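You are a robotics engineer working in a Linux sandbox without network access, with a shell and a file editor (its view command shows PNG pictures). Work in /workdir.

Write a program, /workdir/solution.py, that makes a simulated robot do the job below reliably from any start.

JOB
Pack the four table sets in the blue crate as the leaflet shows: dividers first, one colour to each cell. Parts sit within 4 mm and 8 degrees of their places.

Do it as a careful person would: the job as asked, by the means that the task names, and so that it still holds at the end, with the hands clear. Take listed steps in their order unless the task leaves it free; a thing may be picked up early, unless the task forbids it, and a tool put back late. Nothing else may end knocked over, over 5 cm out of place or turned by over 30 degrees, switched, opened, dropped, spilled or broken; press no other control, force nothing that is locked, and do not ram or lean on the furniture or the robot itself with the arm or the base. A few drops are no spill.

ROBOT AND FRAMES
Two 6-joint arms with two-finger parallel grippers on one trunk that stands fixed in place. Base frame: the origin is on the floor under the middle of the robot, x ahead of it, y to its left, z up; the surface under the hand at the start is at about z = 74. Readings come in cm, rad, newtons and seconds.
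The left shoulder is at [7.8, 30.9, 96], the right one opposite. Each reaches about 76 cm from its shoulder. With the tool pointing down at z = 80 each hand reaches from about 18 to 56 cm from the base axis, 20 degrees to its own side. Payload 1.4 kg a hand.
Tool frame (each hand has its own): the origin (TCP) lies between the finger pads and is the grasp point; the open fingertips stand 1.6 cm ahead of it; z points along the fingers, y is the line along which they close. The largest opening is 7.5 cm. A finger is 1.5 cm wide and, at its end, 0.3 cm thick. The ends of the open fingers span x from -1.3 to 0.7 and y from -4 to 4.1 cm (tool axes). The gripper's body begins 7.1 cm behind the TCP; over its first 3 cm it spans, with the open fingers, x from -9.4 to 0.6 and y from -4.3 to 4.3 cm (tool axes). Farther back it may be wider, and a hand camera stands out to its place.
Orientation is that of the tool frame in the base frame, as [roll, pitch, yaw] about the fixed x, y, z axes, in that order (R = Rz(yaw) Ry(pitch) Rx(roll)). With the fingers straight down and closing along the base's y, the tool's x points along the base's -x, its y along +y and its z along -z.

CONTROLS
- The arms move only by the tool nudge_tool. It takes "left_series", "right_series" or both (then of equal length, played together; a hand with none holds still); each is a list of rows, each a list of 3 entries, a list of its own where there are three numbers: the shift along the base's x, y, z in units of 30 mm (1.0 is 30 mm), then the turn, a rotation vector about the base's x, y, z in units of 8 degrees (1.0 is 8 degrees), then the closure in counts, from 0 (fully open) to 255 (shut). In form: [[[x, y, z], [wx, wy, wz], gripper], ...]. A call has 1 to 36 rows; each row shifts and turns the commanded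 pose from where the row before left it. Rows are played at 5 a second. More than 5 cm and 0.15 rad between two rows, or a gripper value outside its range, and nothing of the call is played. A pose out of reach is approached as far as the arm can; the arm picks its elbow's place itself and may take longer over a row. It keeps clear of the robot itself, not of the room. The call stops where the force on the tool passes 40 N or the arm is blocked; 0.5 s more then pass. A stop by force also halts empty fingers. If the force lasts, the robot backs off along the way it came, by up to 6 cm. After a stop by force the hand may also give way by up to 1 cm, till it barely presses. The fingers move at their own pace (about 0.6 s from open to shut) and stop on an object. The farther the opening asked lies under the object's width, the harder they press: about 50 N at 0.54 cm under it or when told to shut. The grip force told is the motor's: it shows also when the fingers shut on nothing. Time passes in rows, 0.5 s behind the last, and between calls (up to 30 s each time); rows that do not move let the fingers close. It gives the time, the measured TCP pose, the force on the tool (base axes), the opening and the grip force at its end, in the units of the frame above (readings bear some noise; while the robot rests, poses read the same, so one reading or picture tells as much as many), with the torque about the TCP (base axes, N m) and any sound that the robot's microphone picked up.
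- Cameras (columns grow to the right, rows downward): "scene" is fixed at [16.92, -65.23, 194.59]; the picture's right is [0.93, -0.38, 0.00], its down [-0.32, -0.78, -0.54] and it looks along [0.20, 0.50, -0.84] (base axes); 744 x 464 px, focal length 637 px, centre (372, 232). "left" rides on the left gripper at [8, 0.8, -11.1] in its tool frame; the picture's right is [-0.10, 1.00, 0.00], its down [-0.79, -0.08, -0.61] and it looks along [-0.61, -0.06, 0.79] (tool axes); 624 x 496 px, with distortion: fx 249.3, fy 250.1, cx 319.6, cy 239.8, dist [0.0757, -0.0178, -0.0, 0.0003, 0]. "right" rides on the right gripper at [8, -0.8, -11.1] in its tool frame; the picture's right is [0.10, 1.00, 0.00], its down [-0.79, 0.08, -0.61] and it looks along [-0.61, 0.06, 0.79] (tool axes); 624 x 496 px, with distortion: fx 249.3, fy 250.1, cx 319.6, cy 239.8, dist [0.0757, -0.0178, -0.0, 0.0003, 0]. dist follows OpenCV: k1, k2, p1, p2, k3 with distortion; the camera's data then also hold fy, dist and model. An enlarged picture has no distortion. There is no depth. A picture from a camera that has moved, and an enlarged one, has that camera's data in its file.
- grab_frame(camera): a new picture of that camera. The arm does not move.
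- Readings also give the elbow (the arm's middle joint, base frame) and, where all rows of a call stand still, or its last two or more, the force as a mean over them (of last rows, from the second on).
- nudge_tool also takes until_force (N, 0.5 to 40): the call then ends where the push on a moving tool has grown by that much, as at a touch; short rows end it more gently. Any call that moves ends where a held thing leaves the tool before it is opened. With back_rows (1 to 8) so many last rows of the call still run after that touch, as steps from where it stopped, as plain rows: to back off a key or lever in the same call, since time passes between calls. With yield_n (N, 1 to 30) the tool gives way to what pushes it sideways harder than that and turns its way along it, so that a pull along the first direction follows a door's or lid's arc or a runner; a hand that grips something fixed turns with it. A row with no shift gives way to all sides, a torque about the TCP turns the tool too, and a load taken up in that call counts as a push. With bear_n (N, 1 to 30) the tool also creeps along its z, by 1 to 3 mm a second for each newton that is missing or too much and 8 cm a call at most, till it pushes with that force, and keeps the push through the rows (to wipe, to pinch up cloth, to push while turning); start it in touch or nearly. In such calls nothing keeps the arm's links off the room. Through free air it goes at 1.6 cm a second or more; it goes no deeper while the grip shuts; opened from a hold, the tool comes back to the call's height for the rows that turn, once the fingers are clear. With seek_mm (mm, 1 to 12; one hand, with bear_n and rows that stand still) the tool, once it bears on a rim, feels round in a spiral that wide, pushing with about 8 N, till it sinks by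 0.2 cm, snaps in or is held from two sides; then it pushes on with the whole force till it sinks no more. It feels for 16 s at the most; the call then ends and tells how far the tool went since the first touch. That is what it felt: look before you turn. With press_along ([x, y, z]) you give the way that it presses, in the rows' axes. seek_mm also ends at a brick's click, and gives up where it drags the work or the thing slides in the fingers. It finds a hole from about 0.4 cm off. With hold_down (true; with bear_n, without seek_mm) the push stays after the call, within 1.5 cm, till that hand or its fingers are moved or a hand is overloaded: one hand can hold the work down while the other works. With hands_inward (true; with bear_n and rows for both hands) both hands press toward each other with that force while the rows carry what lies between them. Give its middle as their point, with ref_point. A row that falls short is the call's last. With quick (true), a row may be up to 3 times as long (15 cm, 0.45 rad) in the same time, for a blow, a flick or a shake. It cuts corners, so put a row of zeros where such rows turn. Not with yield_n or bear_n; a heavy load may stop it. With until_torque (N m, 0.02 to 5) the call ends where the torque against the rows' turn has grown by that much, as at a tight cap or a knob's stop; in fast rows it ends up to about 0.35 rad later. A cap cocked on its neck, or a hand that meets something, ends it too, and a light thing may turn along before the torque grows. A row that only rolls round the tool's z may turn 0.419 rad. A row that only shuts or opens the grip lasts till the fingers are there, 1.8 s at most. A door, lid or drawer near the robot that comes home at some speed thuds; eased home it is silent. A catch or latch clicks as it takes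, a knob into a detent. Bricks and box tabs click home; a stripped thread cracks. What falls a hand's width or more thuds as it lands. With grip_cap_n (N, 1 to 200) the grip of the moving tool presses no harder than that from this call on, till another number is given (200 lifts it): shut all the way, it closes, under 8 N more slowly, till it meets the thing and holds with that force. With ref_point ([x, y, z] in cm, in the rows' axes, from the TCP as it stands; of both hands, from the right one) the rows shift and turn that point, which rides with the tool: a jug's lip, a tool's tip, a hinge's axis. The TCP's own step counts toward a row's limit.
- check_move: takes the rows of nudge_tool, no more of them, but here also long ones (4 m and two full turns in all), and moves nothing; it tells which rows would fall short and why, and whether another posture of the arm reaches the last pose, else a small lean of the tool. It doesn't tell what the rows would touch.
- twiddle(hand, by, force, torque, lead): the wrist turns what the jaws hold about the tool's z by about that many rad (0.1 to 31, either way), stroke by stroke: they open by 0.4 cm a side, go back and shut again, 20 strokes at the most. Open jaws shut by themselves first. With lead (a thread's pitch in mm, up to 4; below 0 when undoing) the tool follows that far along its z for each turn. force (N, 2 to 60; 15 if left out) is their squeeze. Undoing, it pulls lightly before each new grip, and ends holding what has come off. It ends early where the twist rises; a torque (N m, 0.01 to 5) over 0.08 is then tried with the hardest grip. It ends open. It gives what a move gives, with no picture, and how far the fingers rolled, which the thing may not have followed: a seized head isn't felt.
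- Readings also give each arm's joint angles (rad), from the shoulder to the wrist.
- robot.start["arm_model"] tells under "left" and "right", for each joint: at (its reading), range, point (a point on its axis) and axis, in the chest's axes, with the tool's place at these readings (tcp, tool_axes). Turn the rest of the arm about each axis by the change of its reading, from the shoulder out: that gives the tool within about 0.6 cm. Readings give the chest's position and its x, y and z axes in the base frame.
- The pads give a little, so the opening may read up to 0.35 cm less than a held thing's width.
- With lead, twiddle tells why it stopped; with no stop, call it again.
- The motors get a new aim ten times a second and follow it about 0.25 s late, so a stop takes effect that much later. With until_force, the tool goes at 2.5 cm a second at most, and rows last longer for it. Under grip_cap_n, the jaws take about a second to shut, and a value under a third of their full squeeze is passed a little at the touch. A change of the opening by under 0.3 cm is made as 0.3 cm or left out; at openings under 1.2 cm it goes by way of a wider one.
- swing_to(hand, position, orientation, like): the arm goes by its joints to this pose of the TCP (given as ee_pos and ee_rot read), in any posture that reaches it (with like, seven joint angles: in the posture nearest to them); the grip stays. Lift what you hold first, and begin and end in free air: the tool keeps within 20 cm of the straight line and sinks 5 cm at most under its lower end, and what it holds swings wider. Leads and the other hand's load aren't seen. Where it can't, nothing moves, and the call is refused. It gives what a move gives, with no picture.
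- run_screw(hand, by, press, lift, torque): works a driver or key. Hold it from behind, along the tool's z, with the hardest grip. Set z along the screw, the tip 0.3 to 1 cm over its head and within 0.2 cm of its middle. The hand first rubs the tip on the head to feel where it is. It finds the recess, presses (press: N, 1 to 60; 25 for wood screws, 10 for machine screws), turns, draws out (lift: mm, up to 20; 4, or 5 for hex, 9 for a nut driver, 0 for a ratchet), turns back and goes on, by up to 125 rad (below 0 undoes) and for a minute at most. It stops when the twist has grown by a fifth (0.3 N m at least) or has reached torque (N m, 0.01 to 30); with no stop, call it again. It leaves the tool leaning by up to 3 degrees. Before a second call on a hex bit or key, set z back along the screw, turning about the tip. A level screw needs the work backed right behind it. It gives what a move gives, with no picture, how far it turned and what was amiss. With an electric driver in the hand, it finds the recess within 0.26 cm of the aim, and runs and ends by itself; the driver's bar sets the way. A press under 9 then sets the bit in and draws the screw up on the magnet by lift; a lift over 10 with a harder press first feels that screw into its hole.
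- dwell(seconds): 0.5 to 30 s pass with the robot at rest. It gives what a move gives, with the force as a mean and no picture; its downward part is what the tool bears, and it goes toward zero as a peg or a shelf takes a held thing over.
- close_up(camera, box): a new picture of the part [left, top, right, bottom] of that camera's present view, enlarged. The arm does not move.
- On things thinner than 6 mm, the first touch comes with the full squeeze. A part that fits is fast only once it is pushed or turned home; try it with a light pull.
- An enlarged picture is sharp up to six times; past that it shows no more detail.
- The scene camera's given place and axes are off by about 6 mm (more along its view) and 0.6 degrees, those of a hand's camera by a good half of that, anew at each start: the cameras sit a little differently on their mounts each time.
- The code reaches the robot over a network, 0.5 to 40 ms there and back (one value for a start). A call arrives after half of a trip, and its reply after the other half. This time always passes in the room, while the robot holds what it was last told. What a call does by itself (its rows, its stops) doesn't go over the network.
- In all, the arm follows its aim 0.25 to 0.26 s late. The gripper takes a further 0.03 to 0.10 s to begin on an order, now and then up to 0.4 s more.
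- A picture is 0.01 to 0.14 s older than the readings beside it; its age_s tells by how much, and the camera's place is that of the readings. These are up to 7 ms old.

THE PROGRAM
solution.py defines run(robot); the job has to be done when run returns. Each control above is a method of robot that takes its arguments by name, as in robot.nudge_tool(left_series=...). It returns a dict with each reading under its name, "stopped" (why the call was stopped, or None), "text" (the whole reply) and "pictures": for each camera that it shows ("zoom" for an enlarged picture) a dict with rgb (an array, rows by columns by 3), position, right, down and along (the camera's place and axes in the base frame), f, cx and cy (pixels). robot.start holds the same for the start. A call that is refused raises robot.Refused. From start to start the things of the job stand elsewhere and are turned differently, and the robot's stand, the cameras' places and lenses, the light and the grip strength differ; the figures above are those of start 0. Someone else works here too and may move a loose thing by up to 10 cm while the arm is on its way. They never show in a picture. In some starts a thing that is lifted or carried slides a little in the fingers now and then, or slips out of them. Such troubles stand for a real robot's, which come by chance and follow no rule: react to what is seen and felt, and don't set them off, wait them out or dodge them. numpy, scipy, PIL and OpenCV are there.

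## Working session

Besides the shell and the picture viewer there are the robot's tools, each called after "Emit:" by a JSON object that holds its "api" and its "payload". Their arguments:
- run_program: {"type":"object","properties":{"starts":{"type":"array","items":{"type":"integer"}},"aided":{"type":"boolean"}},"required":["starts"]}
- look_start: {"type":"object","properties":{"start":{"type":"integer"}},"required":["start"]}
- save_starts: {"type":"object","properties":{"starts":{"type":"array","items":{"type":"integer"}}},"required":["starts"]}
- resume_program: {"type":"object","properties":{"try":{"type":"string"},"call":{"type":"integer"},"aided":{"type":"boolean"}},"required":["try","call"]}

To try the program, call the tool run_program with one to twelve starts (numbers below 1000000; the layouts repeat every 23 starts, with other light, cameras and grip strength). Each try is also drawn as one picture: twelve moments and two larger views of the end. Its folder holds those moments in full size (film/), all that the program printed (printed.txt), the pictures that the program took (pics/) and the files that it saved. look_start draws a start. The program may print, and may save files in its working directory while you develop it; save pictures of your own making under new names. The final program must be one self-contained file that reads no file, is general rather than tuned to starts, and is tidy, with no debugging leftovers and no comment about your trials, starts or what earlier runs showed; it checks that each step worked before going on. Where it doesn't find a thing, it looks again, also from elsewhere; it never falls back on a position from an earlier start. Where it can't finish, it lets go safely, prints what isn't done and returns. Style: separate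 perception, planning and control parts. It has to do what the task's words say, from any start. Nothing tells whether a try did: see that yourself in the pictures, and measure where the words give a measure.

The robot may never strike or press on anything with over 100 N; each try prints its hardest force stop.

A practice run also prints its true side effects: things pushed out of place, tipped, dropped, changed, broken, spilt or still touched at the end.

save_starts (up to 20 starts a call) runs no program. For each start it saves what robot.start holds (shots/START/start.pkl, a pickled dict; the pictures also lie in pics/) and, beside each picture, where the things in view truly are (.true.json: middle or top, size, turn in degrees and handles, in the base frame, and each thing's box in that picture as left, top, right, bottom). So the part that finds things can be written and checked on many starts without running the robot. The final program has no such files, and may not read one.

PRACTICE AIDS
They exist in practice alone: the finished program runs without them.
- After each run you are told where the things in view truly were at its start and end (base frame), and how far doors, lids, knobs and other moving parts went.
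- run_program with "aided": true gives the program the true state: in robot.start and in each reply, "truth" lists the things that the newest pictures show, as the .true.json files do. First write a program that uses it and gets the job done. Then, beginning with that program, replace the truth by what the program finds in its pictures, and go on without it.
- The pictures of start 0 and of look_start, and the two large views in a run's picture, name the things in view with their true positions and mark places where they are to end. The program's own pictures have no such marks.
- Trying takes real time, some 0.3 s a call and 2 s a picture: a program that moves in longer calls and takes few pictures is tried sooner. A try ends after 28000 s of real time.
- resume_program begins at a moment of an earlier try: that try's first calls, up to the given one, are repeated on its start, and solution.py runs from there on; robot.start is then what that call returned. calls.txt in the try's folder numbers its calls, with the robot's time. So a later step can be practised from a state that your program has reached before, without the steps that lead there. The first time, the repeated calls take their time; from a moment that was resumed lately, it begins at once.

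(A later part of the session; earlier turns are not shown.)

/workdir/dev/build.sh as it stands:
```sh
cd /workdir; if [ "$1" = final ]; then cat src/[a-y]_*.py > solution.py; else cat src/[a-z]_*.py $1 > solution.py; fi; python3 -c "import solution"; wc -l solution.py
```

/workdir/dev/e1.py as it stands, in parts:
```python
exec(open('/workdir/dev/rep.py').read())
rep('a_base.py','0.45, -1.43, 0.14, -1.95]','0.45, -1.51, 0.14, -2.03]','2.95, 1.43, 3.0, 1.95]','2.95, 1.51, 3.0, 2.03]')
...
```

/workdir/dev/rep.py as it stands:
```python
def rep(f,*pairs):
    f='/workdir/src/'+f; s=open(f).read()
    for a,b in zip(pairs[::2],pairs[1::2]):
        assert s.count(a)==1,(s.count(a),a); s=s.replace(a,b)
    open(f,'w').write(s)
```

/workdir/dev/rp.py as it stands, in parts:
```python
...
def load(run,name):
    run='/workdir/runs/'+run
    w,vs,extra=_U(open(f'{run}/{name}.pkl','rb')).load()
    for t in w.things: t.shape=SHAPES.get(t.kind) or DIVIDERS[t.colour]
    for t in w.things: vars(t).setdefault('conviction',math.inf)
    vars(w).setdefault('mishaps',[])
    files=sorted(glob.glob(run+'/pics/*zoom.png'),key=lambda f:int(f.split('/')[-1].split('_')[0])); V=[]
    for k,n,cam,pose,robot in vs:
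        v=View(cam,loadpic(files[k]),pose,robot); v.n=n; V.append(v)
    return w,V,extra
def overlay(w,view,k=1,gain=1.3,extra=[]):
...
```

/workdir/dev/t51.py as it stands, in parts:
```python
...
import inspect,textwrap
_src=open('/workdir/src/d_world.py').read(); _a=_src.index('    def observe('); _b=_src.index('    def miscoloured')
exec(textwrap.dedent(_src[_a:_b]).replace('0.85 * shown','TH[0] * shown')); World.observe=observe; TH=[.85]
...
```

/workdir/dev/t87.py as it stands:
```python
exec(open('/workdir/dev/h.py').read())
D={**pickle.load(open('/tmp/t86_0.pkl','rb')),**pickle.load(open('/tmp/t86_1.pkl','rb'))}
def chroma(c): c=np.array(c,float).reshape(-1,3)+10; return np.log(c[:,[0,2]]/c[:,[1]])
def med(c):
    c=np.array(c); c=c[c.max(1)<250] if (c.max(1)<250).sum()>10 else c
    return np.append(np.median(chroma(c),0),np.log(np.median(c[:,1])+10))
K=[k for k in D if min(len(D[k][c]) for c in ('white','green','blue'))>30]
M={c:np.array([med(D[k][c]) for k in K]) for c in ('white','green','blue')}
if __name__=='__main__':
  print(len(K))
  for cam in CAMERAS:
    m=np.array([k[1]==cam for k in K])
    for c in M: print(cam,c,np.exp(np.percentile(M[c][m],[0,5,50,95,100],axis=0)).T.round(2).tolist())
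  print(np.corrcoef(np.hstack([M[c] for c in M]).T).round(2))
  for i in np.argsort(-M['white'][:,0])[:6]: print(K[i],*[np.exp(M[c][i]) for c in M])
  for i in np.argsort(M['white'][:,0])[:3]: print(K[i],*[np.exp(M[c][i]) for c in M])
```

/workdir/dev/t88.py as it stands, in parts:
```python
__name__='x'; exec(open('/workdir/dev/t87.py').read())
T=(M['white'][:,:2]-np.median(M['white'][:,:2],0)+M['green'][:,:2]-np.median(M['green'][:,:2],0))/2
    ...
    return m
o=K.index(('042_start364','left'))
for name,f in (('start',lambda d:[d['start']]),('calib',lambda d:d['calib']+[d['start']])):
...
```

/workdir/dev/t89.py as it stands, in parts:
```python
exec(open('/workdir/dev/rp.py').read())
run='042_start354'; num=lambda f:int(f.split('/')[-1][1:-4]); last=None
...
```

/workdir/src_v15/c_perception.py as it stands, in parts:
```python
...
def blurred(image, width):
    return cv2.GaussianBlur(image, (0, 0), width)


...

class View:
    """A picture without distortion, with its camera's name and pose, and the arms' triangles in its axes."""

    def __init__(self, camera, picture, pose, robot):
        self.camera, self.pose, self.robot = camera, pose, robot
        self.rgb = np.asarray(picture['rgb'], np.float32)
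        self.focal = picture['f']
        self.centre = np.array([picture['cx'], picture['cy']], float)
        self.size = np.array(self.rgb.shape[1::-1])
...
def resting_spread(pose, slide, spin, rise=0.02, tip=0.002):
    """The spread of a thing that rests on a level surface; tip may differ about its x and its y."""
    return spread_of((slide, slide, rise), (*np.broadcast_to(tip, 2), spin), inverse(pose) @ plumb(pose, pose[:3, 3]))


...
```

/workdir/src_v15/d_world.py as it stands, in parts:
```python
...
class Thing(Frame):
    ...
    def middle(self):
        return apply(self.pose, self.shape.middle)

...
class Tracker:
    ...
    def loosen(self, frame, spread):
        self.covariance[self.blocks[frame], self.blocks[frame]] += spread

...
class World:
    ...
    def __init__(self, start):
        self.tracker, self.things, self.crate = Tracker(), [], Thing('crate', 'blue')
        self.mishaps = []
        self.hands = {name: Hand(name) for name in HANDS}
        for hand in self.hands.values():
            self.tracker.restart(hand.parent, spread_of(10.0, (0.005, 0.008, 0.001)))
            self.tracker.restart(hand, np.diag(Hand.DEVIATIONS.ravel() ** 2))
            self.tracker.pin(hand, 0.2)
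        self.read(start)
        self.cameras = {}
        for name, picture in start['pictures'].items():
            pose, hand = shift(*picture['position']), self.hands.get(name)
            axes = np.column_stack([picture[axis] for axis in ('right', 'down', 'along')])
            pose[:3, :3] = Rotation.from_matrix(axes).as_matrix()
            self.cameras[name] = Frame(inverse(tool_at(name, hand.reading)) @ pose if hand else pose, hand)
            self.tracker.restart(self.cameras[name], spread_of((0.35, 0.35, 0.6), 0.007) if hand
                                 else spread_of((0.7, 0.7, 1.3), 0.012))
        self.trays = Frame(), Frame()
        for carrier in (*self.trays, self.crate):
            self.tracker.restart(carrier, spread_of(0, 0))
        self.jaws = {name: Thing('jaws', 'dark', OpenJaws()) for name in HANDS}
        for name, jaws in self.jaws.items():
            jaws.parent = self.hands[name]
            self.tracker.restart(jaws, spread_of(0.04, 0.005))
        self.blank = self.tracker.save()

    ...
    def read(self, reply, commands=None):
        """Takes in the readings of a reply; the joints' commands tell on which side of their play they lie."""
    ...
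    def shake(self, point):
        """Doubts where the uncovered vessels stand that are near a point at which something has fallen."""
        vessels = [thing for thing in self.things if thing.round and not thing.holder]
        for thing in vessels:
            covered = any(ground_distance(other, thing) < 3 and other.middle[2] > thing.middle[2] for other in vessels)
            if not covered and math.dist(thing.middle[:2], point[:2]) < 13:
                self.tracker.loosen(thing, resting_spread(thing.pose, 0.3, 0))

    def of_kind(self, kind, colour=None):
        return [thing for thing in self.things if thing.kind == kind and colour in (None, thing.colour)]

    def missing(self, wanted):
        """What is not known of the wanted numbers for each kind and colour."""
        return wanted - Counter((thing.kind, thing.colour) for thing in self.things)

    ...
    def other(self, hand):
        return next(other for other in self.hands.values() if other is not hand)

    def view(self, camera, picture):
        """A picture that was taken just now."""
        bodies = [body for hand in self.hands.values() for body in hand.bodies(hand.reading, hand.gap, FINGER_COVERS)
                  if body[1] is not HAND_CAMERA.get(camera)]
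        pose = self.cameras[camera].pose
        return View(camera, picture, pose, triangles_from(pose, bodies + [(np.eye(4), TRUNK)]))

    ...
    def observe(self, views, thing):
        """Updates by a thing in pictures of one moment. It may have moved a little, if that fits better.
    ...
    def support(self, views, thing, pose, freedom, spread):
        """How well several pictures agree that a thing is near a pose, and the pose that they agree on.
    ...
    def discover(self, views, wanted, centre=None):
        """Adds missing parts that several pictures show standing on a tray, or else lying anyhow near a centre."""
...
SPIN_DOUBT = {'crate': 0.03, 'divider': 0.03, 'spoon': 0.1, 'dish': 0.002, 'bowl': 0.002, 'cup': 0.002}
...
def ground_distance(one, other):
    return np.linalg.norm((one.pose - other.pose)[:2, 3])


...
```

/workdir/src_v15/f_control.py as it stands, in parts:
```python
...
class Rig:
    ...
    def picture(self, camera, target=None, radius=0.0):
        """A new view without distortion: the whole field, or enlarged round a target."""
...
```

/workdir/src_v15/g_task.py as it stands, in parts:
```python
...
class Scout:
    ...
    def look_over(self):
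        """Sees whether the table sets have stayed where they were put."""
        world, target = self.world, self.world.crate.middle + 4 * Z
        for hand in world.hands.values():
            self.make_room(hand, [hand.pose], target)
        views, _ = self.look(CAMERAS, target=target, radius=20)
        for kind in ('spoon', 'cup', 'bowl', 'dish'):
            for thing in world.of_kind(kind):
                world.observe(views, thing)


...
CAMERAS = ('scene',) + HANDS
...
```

View /workdir/dev/a.png

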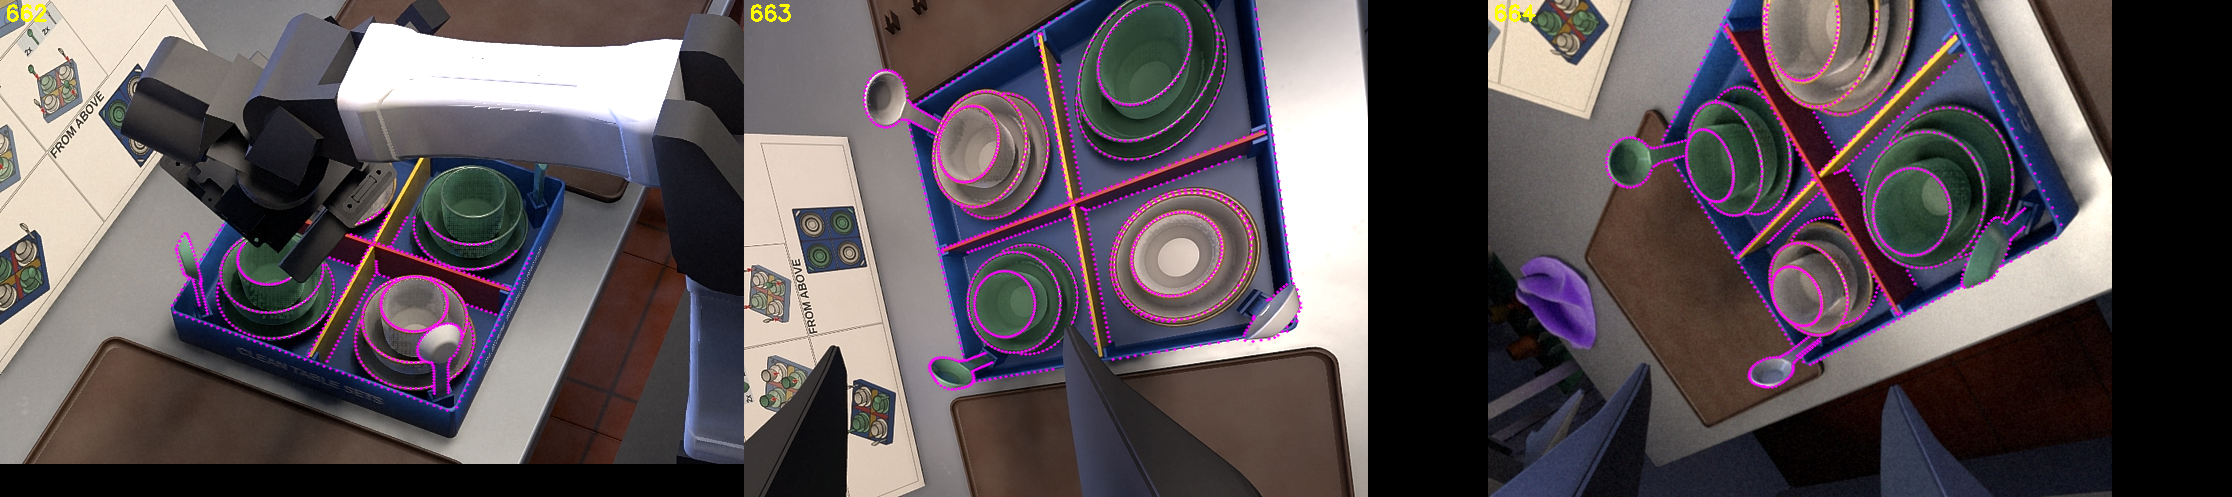

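```bash
cd /workdir; cat > /tmp/t.py <<'E'
__name__='x'; exec(open('/workdir/dev/t87.py').read())
def est(im):
    p=im.reshape(-1,3).astype(float); p=p[p.max(1)<250]; b=p.min(1); p=p[b>=np.percentile(b,70)]
    return np.append(np.median(chroma(p),0),np.log(np.median(p[:,1])))
E=np.array([np.median([est(im) for im in ([D[k]['start']]+D[k]['calib'])[:9]],0) for k in K])
T=(M['white']-np.median(M['white'],0)+M['green']-np.median(M['green'],0))/2
for cam in CAMERAS:
    m=np.array([k[1]==cam for k in K]); print(cam,np.exp(np.percentile(E[m],[0,5,25,50,95,100],axis=0)).T.round(3).tolist(),(E-T)[m].std(0).round(3).tolist())
print(np.exp(E[K.index(('042_start364','left'))]))
E
python3 /tmp/t.py; cat > /tmp/e.py <<'E'
exec(open('/workdir/dev/rep.py').read())
rep('c_perception.py', '''class View:''', '''class WhiteBalance:
    """Takes out a camera's colour cast, as told by the lightest parts of its first pictures of the table."""
    USUAL, HARMLESS = np.log([1.11, 1.0, 0.95]), 0.03

    def __init__(self):
        self.casts = []

    def corrected(self, picture):
        rgb = np.asarray(picture['rgb'], np.float32)
        pixels = blurred(rgb, 2.0)[::6, ::6].reshape(-1, 3)
        pixels = pixels[pixels.max(axis=1) < 250] + 10
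        if len(self.casts) < 9:
            light = pixels[pixels.min(axis=1) >= np.percentile(pixels.min(axis=1), 70)]
            self.casts.append(np.median(np.log(light / light[:, 1:2]), axis=0) - self.USUAL)
        cast = np.median(self.casts, axis=0)
        cast -= np.clip(cast, -self.HARMLESS, self.HARMLESS)
        return dict(picture, rgb=np.minimum(rgb * np.exp(cast.max() - cast), 255))


class View:''')
rep('d_world.py', '''        self.cameras = {}
''', '''        self.cameras, self.balances = {}, {name: WhiteBalance() for name in CAMERAS}
''', '''        pose = self.cameras[camera].pose
        return View(''', '''        pose, picture = self.cameras[camera].pose, self.balances[camera].corrected(picture)
        return View(''', '''        vessels = [thing for thing in self.things if thing.round and not thing.holder]
        for thing in vessels:
            covered = any(ground_distance(other, thing) < 3 and other.middle[2] > thing.middle[2] for other in vessels)
            if not covered and math.dist(thing.middle[:2], point[:2]) < 13:
                self.tracker.loosen(thing, resting_spread(thing.pose, 0.3, 0))
''', '''        for thing in self.top_vessels():
            if math.dist(thing.middle[:2], point[:2]) < 13:
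                self.tracker.loosen(thing, resting_spread(thing.pose, 0.3, 0))

    def top_vessels(self):
        """The resting vessels that have no other one in them."""
        vessels = [thing for thing in self.things if thing.round and not thing.holder]
        return [thing for thing in vessels if not any(
            ground_distance(other, thing) < 3 and other.middle[2] > thing.middle[2] for other in vessels)]
''')
rep('g_task.py', '''        for kind in ('spoon', 'cup', 'bowl', 'dish'):
            for thing in world.of_kind(kind):
                world.observe(views, thing)
''', '''        for thing in world.of_kind('spoon') + world.top_vessels():
            world.observe(views, thing)
''')
s=open('/workdir/dev/rp.py').read()
s=s.replace("    vars(w).setdefault('mishaps',[])\n","""    vars(w).setdefault('mishaps',[])
    if 'balances' not in vars(w):
        w.balances={c:WhiteBalance() for c in CAMERAS}
        for c in CAMERAS: w.balances[c].corrected(loadpic(f'{run}/pics/000_{c}.png'))
""").replace("View(cam,loadpic(files[k]),","View(cam,w.balances[cam].corrected(loadpic(files[k])),")
open('/workdir/dev/rp.py','w').write(s)
E
python3 /tmp/e.py; cat > dev/t90.py <<'E'
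# discovery of parts under other light: run gainR gainG gainB
exec(open('/workdir/dev/rp.py').read())
_lp=loadpic
for run in sys.argv[1].split(','):
  for g in sys.argv[2:]:
    G=np.array(eval(g),float)
    def loadpic(f):
        p=_lp(f); p['rgb']=np.clip(p['rgb']*G+np.random.default_rng(0).normal(0,2.5*(G.min()<1),p['rgb'].shape),0,255).astype(np.uint8); return p
    w,V,a=load(run,sorted(glob.glob(f'/workdir/runs/{run}/d*.pkl'))[0][-8:-4]); w.discover(V,*a)
    S={}
    for t in w.things[1:]: S.setdefault(t.colour[0]+t.kind[:3],[]).append(w.support(V,t,t.pose,resting_spread(t.pose,1.0,SPIN_DOUBT[t.kind]),resting_spread(t.pose,0.35,SPIN_DOUBT[t.kind],0.25,0.025))[0])
    print(run[-3:],g,len(w.things),' '.join('%s %.1f'%(k,np.mean(S[k])) for k in sorted(S)),dict(w.missing(a[0])))
E
python3 dev/t90.py 042_start364 1,1,1 1.4,1.4,1.4 .7,.7,.7 > /tmp/a.txt 2>&1 & python3 dev/t90.py 042_start356 1,1,1 .82,1,1.18 .85,1,.85 1.15,1,1.15 .55,.55,.55 1.5,1.5,1.5 > /tmp/b.txt 2>&1; wait; cat /tmp/a.txt /tmp/b.txt
```

```text
scene [[0.952, 1.0, 1.023, 1.049, 1.105, 1.117], [0.889, 0.925, 0.951, 0.978, 1.034, 1.065], [98.285, 111.149, 131.108, 145.444, 170.281, 197.0]] [0.011, 0.018, 0.113]
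left [[0.964, 0.989, 1.025, 1.045, 1.082, 1.258], [0.846, 0.923, 0.951, 0.981, 1.038, 1.057], [89.95, 104.716, 119.793, 130.469, 157.998, 166.0]] [0.008, 0.014, 0.089]
right [[0.96, 0.984, 1.007, 1.026, 1.084, 1.105], [0.898, 0.934, 0.975, 1.002, 1.061, 1.2], [92.499, 106.567, 119.748, 130.442, 154.914, 161.304]] [0.016, 0.022, 0.083]
[ 1.26  0.85 89.98]
364 1,1,1 17 gbow 0.7 gcup 0.5 gdis 1.3 gspo 0.5 rdiv 0.7 wbow 0.6 wdis 1.1 wspo 0.7 ydiv 1.0 {('cup', 'white'): 2}
364 1.4,1.4,1.4 17 gbow 0.7 gcup 0.5 gdis 1.3 gspo 0.6 rdiv 0.6 wbow 0.6 wdis 1.2 wspo 0.6 ydiv 1.0 {('cup', 'white'): 2}
364 .7,.7,.7 17 gbow 0.6 gcup 0.3 gdis 1.2 gspo 0.5 rdiv 0.7 wbow 0.6 wdis 0.9 wspo 0.6 ydiv 0.9 {('cup', 'white'): 2}
356 1,1,1 19 gbow 0.8 gcup 0.6 gdis 1.0 gspo 0.8 rdiv 1.0 wbow 1.2 wcup 0.7 wdis 1.1 wspo 1.1 ydiv 1.0 {}
356 .82,1,1.18 19 gbow 0.9 gcup 0.6 gdis 1.0 gspo 1.0 rdiv 0.9 wbow 1.4 wcup 0.9 wdis 1.0 wspo 1.1 ydiv 1.1 {}
356 .85,1,.85 19 gbow 0.9 gcup 0.6 gdis 1.0 gspo 0.9 rdiv 1.0 wbow 1.3 wcup 0.8 wdis 1.1 wspo 1.2 ydiv 1.0 {}
356 1.15,1,1.15 16 gbow 0.7 gcup 0.5 gdis 0.8 gspo 0.9 rdiv 0.9 wbow 0.8 wdis 0.7 wspo 1.0 ydiv 1.1 {('cup', 'white'): 2, ('spoon', 'green'): 1}
356 .55,.55,.55 19 gbow 0.8 gcup 0.5 gdis 0.9 gspo 0.9 rdiv 1.0 wbow 1.0 wcup 0.6 wdis 1.1 wspo 1.1 ydiv 1.1 {}
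356 1.5,1.5,1.5 19 gbow 0.7 gcup 0.6 gdis 0.9 gspo 0.7 rdiv 0.9 wbow 1.4 wcup 0.5 wdis 1.1 wspo 1.1 ydiv 1.0 {}
```

```bash
cd /workdir; python3 - <<'E'
exec(open('/workdir/dev/rep.py').read())
rep('c_perception.py','np.log([1.11, 1.0, 0.95]), 0.03','np.log([1.02, 1.0, 0.96]), 0.025')
E
python3 dev/t90.py 042_start364,033_start241,038_start305,030_start218,038_start316,033_start244 1,1,1 > /tmp/a.txt 2>&1 & python3 dev/t90.py 042_start356 1,1,1 .82,1,1.18 .85,1,.85 1.15,1,1.15 .55,.55,.55 1.5,1.5,1.5 > /tmp/b.txt 2>&1; wait; cat /tmp/a.txt /tmp/b.txt; grep -n "SETBACK" -B12 -A14 runs/042_start357/log.txt | cut -c1-190 | head -64
```

```text
364 1,1,1 19 gbow 0.7 gcup 0.8 gdis 1.4 gspo 0.5 rdiv 0.7 wbow 0.8 wcup 0.9 wdis 1.4 wspo 0.7 ydiv 1.0 {}
241 1,1,1 15 gbow 0.9 gcup 0.4 gdis 0.3 gspo 1.1 rdiv 1.1 wbow 1.1 wcup 0.6 wdis 0.4 wspo 1.4 ydiv 1.5 {('dish', 'green'): 1, ('dish', 'white'): 1, ('cup', 'green'): 1, ('cup', 'white'): 1}
305 1,1,1 18 gbow 1.3 gcup 1.4 gdis 2.1 gspo 0.5 rdiv 0.6 wbow 1.3 wcup 0.9 wdis 1.5 wspo 0.8 ydiv 1.0 {('spoon', 'green'): 1}
218 1,1,1 15 gbow 1.3 gcup 0.3 gdis 0.6 gspo 1.4 wbow 1.4 wcup 0.6 wspo 1.5 ydiv 1.1 {('divider', 'red'): 1, ('dish', 'white'): 2, ('cup', 'white'): 1}
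316 1,1,1 16 gbow 1.1 gcup 1.2 gdis 1.6 gspo 0.4 rdiv 0.6 wbow 1.2 wcup 1.6 wdis 1.6 ydiv 0.7 {('spoon', 'green'): 1, ('spoon', 'white'): 2}
244 1,1,1 12 gbow 0.3 gcup 1.4 gdis 1.7 wcup 1.1 wdis 1.3 wspo 0.3 ydiv 0.3 {('divider', 'red'): 1, ('bowl', 'green'): 1, ('bowl', 'white'): 2, ('spoon', 'green'): 2, ('spoon', 'white'): 1}
356 1,1,1 19 gbow 1.0 gcup 0.7 gdis 1.0 gspo 1.0 rdiv 1.0 wbow 1.5 wcup 1.0 wdis 1.1 wspo 1.2 ydiv 1.0 {}
356 .82,1,1.18 19 gbow 1.0 gcup 0.8 gdis 1.0 gspo 1.2 rdiv 1.0 wbow 1.5 wcup 1.1 wdis 1.0 wspo 1.1 ydiv 1.0 {}
356 .85,1,.85 19 gbow 1.0 gcup 0.7 gdis 1.0 gspo 1.1 rdiv 1.0 wbow 1.5 wcup 1.0 wdis 1.1 wspo 1.1 ydiv 1.0 {}
356 1.15,1,1.15 19 gbow 0.9 gcup 0.6 gdis 1.0 gspo 0.9 rdiv 1.0 wbow 1.3 wcup 0.9 wdis 1.0 wspo 1.0 ydiv 1.0 {}
356 .55,.55,.55 19 gbow 0.9 gcup 0.6 gdis 1.0 gspo 1.1 rdiv 1.0 wbow 1.3 wcup 0.8 wdis 1.1 wspo 1.1 ydiv 1.1 {}
356 1.5,1.5,1.5 19 gbow 0.9 gcup 0.7 gdis 0.9 gspo 1.0 rdiv 0.9 wbow 1.5 wcup 0.9 wdis 1.0 wspo 0.9 ydiv 1.0 {}
35-  49   91.3   move r [ 2.73 -5.25 -8.77] miss [-0.4  0.2 -0. ] dq [ 2 -1 -1  3  4  1] F [7 2 1] 7.5
36-  50   91.3 look None  r:0/0
37-  51   94.3   move r [-12.67  -8.04   3.65] miss [ 0.9  0.4 -1.5] dq [ 5  8 -2 -3  4  2] F [ 5 -1  2] 7.5
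38-  52   94.3 look None  r:0/0
39-  53  102.1   move r [10.87  5.48  0.03] miss [-1.5 -0.1 -0.8] dq [-2 -6  9 -4 -7  0] F [-9 -4 -3] 7.5
40-  54  102.1 look None  r:0/0
41-  55  102.1 look None  s:40/40
42-  55  102.1 FOUND 19 gdis0 [31.5 40.2 74.4] gbow1 [ 35.3 -16.2  74.4] gdis2 [45.9 40.9 74.4] wbow3 [ 47.6 -16.7  74.4] wcup4 [56.4 35.5 74.4] gcup5 [56.4 43.4 74.4] wdis6 [45.6 54.5 74.4]
43-  56  119.0   move l [ 12.75 -27.58  -1.73] miss [-0.2 -0.2  0.3] dq [ 2 -4  1 -1  4  4] F [0 1 2] 7.5
44-  56  119.0 PICK ydiv15 right cost 2.2 [ 57.6  -14.68  74.4 ] off -5.2 tilt 35 lean -3 elbow 0.88
45-  58  123.2   move r [ 13.16   3.55 -14.38] miss [ 0.3 -0.9  0.6] dq [-1  3 -9  8  2 -2] F [-7  0  1] 2.23
46-  59  123.2 look True  r:119/128,125/137 | d [-2.6  7.7 -0.1  6.1 -1.1 -0.5]  
47:  59  123.2 SETBACK the yellow divider stands otherwise than it seemed
48-  63  129.8   move r [-0.28 -0.05  6.47] miss [-0.3  0.1  0.3] dq [ 0  4 -8  7  0  1] F [-15   0  -2] 2.23
49-  63  129.8 PICK ydiv15 right cost 2.2 [ 56.83 -14.92  74.39] off -2.4 tilt 45 lean -1 elbow 0.98
50-  65  133.6   move r [-0.25  2.19 -6.85] miss [ 0.1 -1.   4.4] dq [ -2 -10   3   5   0  -4] F [10  0 -1] 2.23
51-  66  133.6 look True  r:133/142,99/100 | d [-1.8 -0.4 -0.1 -0.3 -0.3  0. ]  
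52-  67  136.7   move r [ 0.14 -0.08 -3.93] miss [ 0.2 -1.   0.6] dq [-2  3 -9 10  0 -1] F [-1  0  3] 2.23
53-  69  136.7 look True  r:83/105,14/41 s:65/65,35/45 | d [ 5.1 -1.4  0.9 -0.7  1.5  0.1]  
54-  70  138.8   move r [0.37 0.92 0.63] miss [ 0.3  0.7 -1.6] dq [  1  -1  10 -15  -1   4] F [4 0 1] 2.23
55-  71  141.1   move r [-0.34 -0.02 -0.94] miss [ 0.4 -0.1  0.6] dq [ 0  0 -3  2  0  0] F [-7  1  1] 2.23
56-  72  142.4   grip 0 -> 0.2 60.2
57-  73  145.6   move r [-0.19 -0.04  6.47] miss [-2.6  0.  -3.3] dq [ 0  6  1  7 -1  0] F [-1  1 -4] 0.2
58-  75  145.6 look True  r:88/100,9/17 s:29/29,20/21 | d [-2.1 -0.1 -1.2 -0.   0.5 -0.1]  [ 12.51 -18.9    1.64  11.31 -44.27   1.89]
59-  76  149.5   move l [-1.82 -5.95 14.08] miss [-0.2  0.8 -0.1] dq [ -4   3  -2   5  -3 -14] F [3 1 3] 7.5
60-  77  153.1   move r [-21.04  14.9   10.69] miss [ 0.8 -0.6 -2.6] dq [-3  8 -2  2  0  4] F [6 3 0] 0.2
61-  79  153.1 look True  l:65/69,44/76 r:148/151,15/17 | d [-1.  -0.1  0.5 -0.  -0.2 -0. ]  [ -3.37  -5.47  12.57 -11.59 -29.5   12.63]
--
143- 189  294.0 PLACED rdiv17 [-0.1 -0.1 -0.1] tilt 0.1 misfit 0.05 stag [0. 0.] 
144- 189  294.0 PICK gdis2 left cost 0.2 [46.12 40.76 74.38] off -0.5 tilt 33 lean -33 elbow 1.55
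145- 191  299.2   move l [ 3.   29.48 -1.55] miss [ 0.9 -1.4  0.2] dq [ 4  1 -1  1 -1  1] F [-6 -8  2] 1.8
146- 192  299.2 look True  l:64/68,65/65 | d [ 0.1 -0.4  0.1 -0.   0.   0. ]  
147- 193  301.9   move l [ 0.72 -1.45 -3.18] miss [0.4 0.8 0. ] dq [-2 -2  4 -7 -1  1] F [-1  1  2] 1.8
148- 194  301.9 look True  l:53/61,56/60 | d [-0.   0.1  0.  -0.   0.  -0. ]  
149- 195  303.5   move l [ 0.37 -0.25  0.26] miss [-0.4  0.2 -0.3] dq [ 0  0  0  1  3 -1] F [-1  0  2] 1.8
150- 196  305.4   move l [-0.23 -0.16 -0.56] miss [0.7 0.5 0.7] dq [ 0 -2  0 -3 -1  1] F [0 1 2] 1.8
151- 197  306.8   grip 0 -> 0.39 59.9
152- 198  309.7   move l [ 0.03 -0.01  6.48] miss [ 0.2  0.1 -2.3] dq [ 0  7 -2 -3  0 -1] F [-1 -1 -5] 0.39
153- 198  309.7 PUT gdis2 [6.47 6.47 0.4 ] cost 0.0 elbow 1.77
154- 199  312.2 TEXT stopped in row 7 (left hand): the held thing left the tool; the commanded pose is now the measured one ['stopped in row 7 (left hand): the held thing left the tool; the 
155: 199  312.2 SETBACK stopped in row 7 (left hand): the held thing left the tool; the commanded pose is now the measured one
156- 202  317.3   move l [0.03 0.01 6.48] miss [-0.6 -0.2 -0.2] dq [ 0 -4  7 -4  0  1] F [-1  0 -4] 0.0
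157- 203  317.3 look False  l:60/62,2/53 | d [0. 0. 0. 0. 0. 0.]  
158- 205  324.5   move r [-14.05 -36.92 -11.22] miss [ 0.8 -0.6  0.1] dq [ 3  0  1 -5  2 -3] F [1 0 3] 7.46
159- 206  328.6   move l [5.01 5.44 6.83] miss [0.3 0.6 0.2] dq [-1  0 -1 -2  0 -2] F [-7 -4 -4] 7.5
160- 207  328.6 look None  l:81/87
161- 208  331.6   move l [-14.4    2.16   1.38] miss [ 0.7  0.7 -0.7] dq [-2  6 -2 -1 -2 -4] F [5 2 3] 7.5
162- 209  331.6 look None  l:76/77
163- 210  334.3   move l [-1.69 -9.94 -1.23] miss [1.  1.1 0.3] dq [-1  4 -4  0  3  3] F [2 4 2] 7.5
164- 211  334.3 look None  l:79/97
165- 212  334.3 look None  s:157/159
166- 212  334.3 FOUND 19 gdis18 [45.3 36.  74.4]  MISSING {}
167- 213  342.5   move r [27.18 45.34 -1.58] miss [ 0.4 -2.4 -1.1] dq [ -5  -3   9  -7  -1 -10] F [-12  -1  -4] 7.46
168- 213  342.5 PICK wdis6 left cost 0.2 [45.87 54.21 74.38] off -0.5 tilt 33 lean -33 elbow 1.19
169- 215  347.4   move l [  4.92  30.02 -19.84] miss [ 0.7 -0.5 -0.1] dq [ 1  1  0 -1 -1  5] F [ -6 -10   1] 1.9
```

```bash
cd /workdir && cp -r src src_v16 && sh dev/build.sh final && python3 dev/lint.py; wc solution.py; diff final_v15.py solution.py
```

```text
2793 solution.py
long [] trailing []
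unused ['run']
undefined set()
  local painted_bead {'_colour'}
["print(f'Setback: {setback}.')", "print('Nothing is packed: the crate was not found.')", "print('Not packed: ' + ', '.join(left) + '.' if left else 'All parts are packed.')"]
  2793  16502 144041 solution.py
470a471,489
> class WhiteBalance:
>     """Takes out a camera's colour cast, as told by the lightest parts of its first pictures of the table."""
>     USUAL, HARMLESS = np.log([1.02, 1.0, 0.96]), 0.025
> 
>     def __init__(self):
>         self.casts = []
> 
>     def corrected(self, picture):
>         rgb = np.asarray(picture['rgb'], np.float32)
>         pixels = blurred(rgb, 2.0)[::6, ::6].reshape(-1, 3)
>         pixels = pixels[pixels.max(axis=1) < 250] + 10
>         if len(self.casts) < 9:
>             light = pixels[pixels.min(axis=1) >= np.percentile(pixels.min(axis=1), 70)]
>             self.casts.append(np.median(np.log(light / light[:, 1:2]), axis=0) - self.USUAL)
>         cast = np.median(self.casts, axis=0)
>         cast -= np.clip(cast, -self.HARMLESS, self.HARMLESS)
>         return dict(picture, rgb=np.minimum(rgb * np.exp(cast.max() - cast), 255))
> 
> 
1125c1144
<         self.cameras = {}
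---
>         self.cameras, self.balances = {}, {name: WhiteBalance() for name in CAMERAS}
1196,1199c1215,1216
<         vessels = [thing for thing in self.things if thing.round and not thing.holder]
<         for thing in vessels:
<             covered = any(ground_distance(other, thing) < 3 and other.middle[2] > thing.middle[2] for other in vessels)
<             if not covered and math.dist(thing.middle[:2], point[:2]) < 13:
---
>         for thing in self.top_vessels():
>             if math.dist(thing.middle[:2], point[:2]) < 13:
1201a1219,1224
>     def top_vessels(self):
>         """The resting vessels that have no other one in them."""
>         vessels = [thing for thing in self.things if thing.round and not thing.holder]
>         return [thing for thing in vessels if not any(
>             ground_distance(other, thing) < 3 and other.middle[2] > thing.middle[2] for other in vessels)]
> 
1223c1246
<         pose = self.cameras[camera].pose
---
>         pose, picture = self.cameras[camera].pose, self.balances[camera].corrected(picture)
2353,2355c2376,2377
<         for kind in ('spoon', 'cup', 'bowl', 'dish'):
<             for thing in world.of_kind(kind):
<                 world.observe(views, thing)
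---
>         for thing in world.of_kind('spoon') + world.top_vessels():
>             world.observe(views, thing)
```

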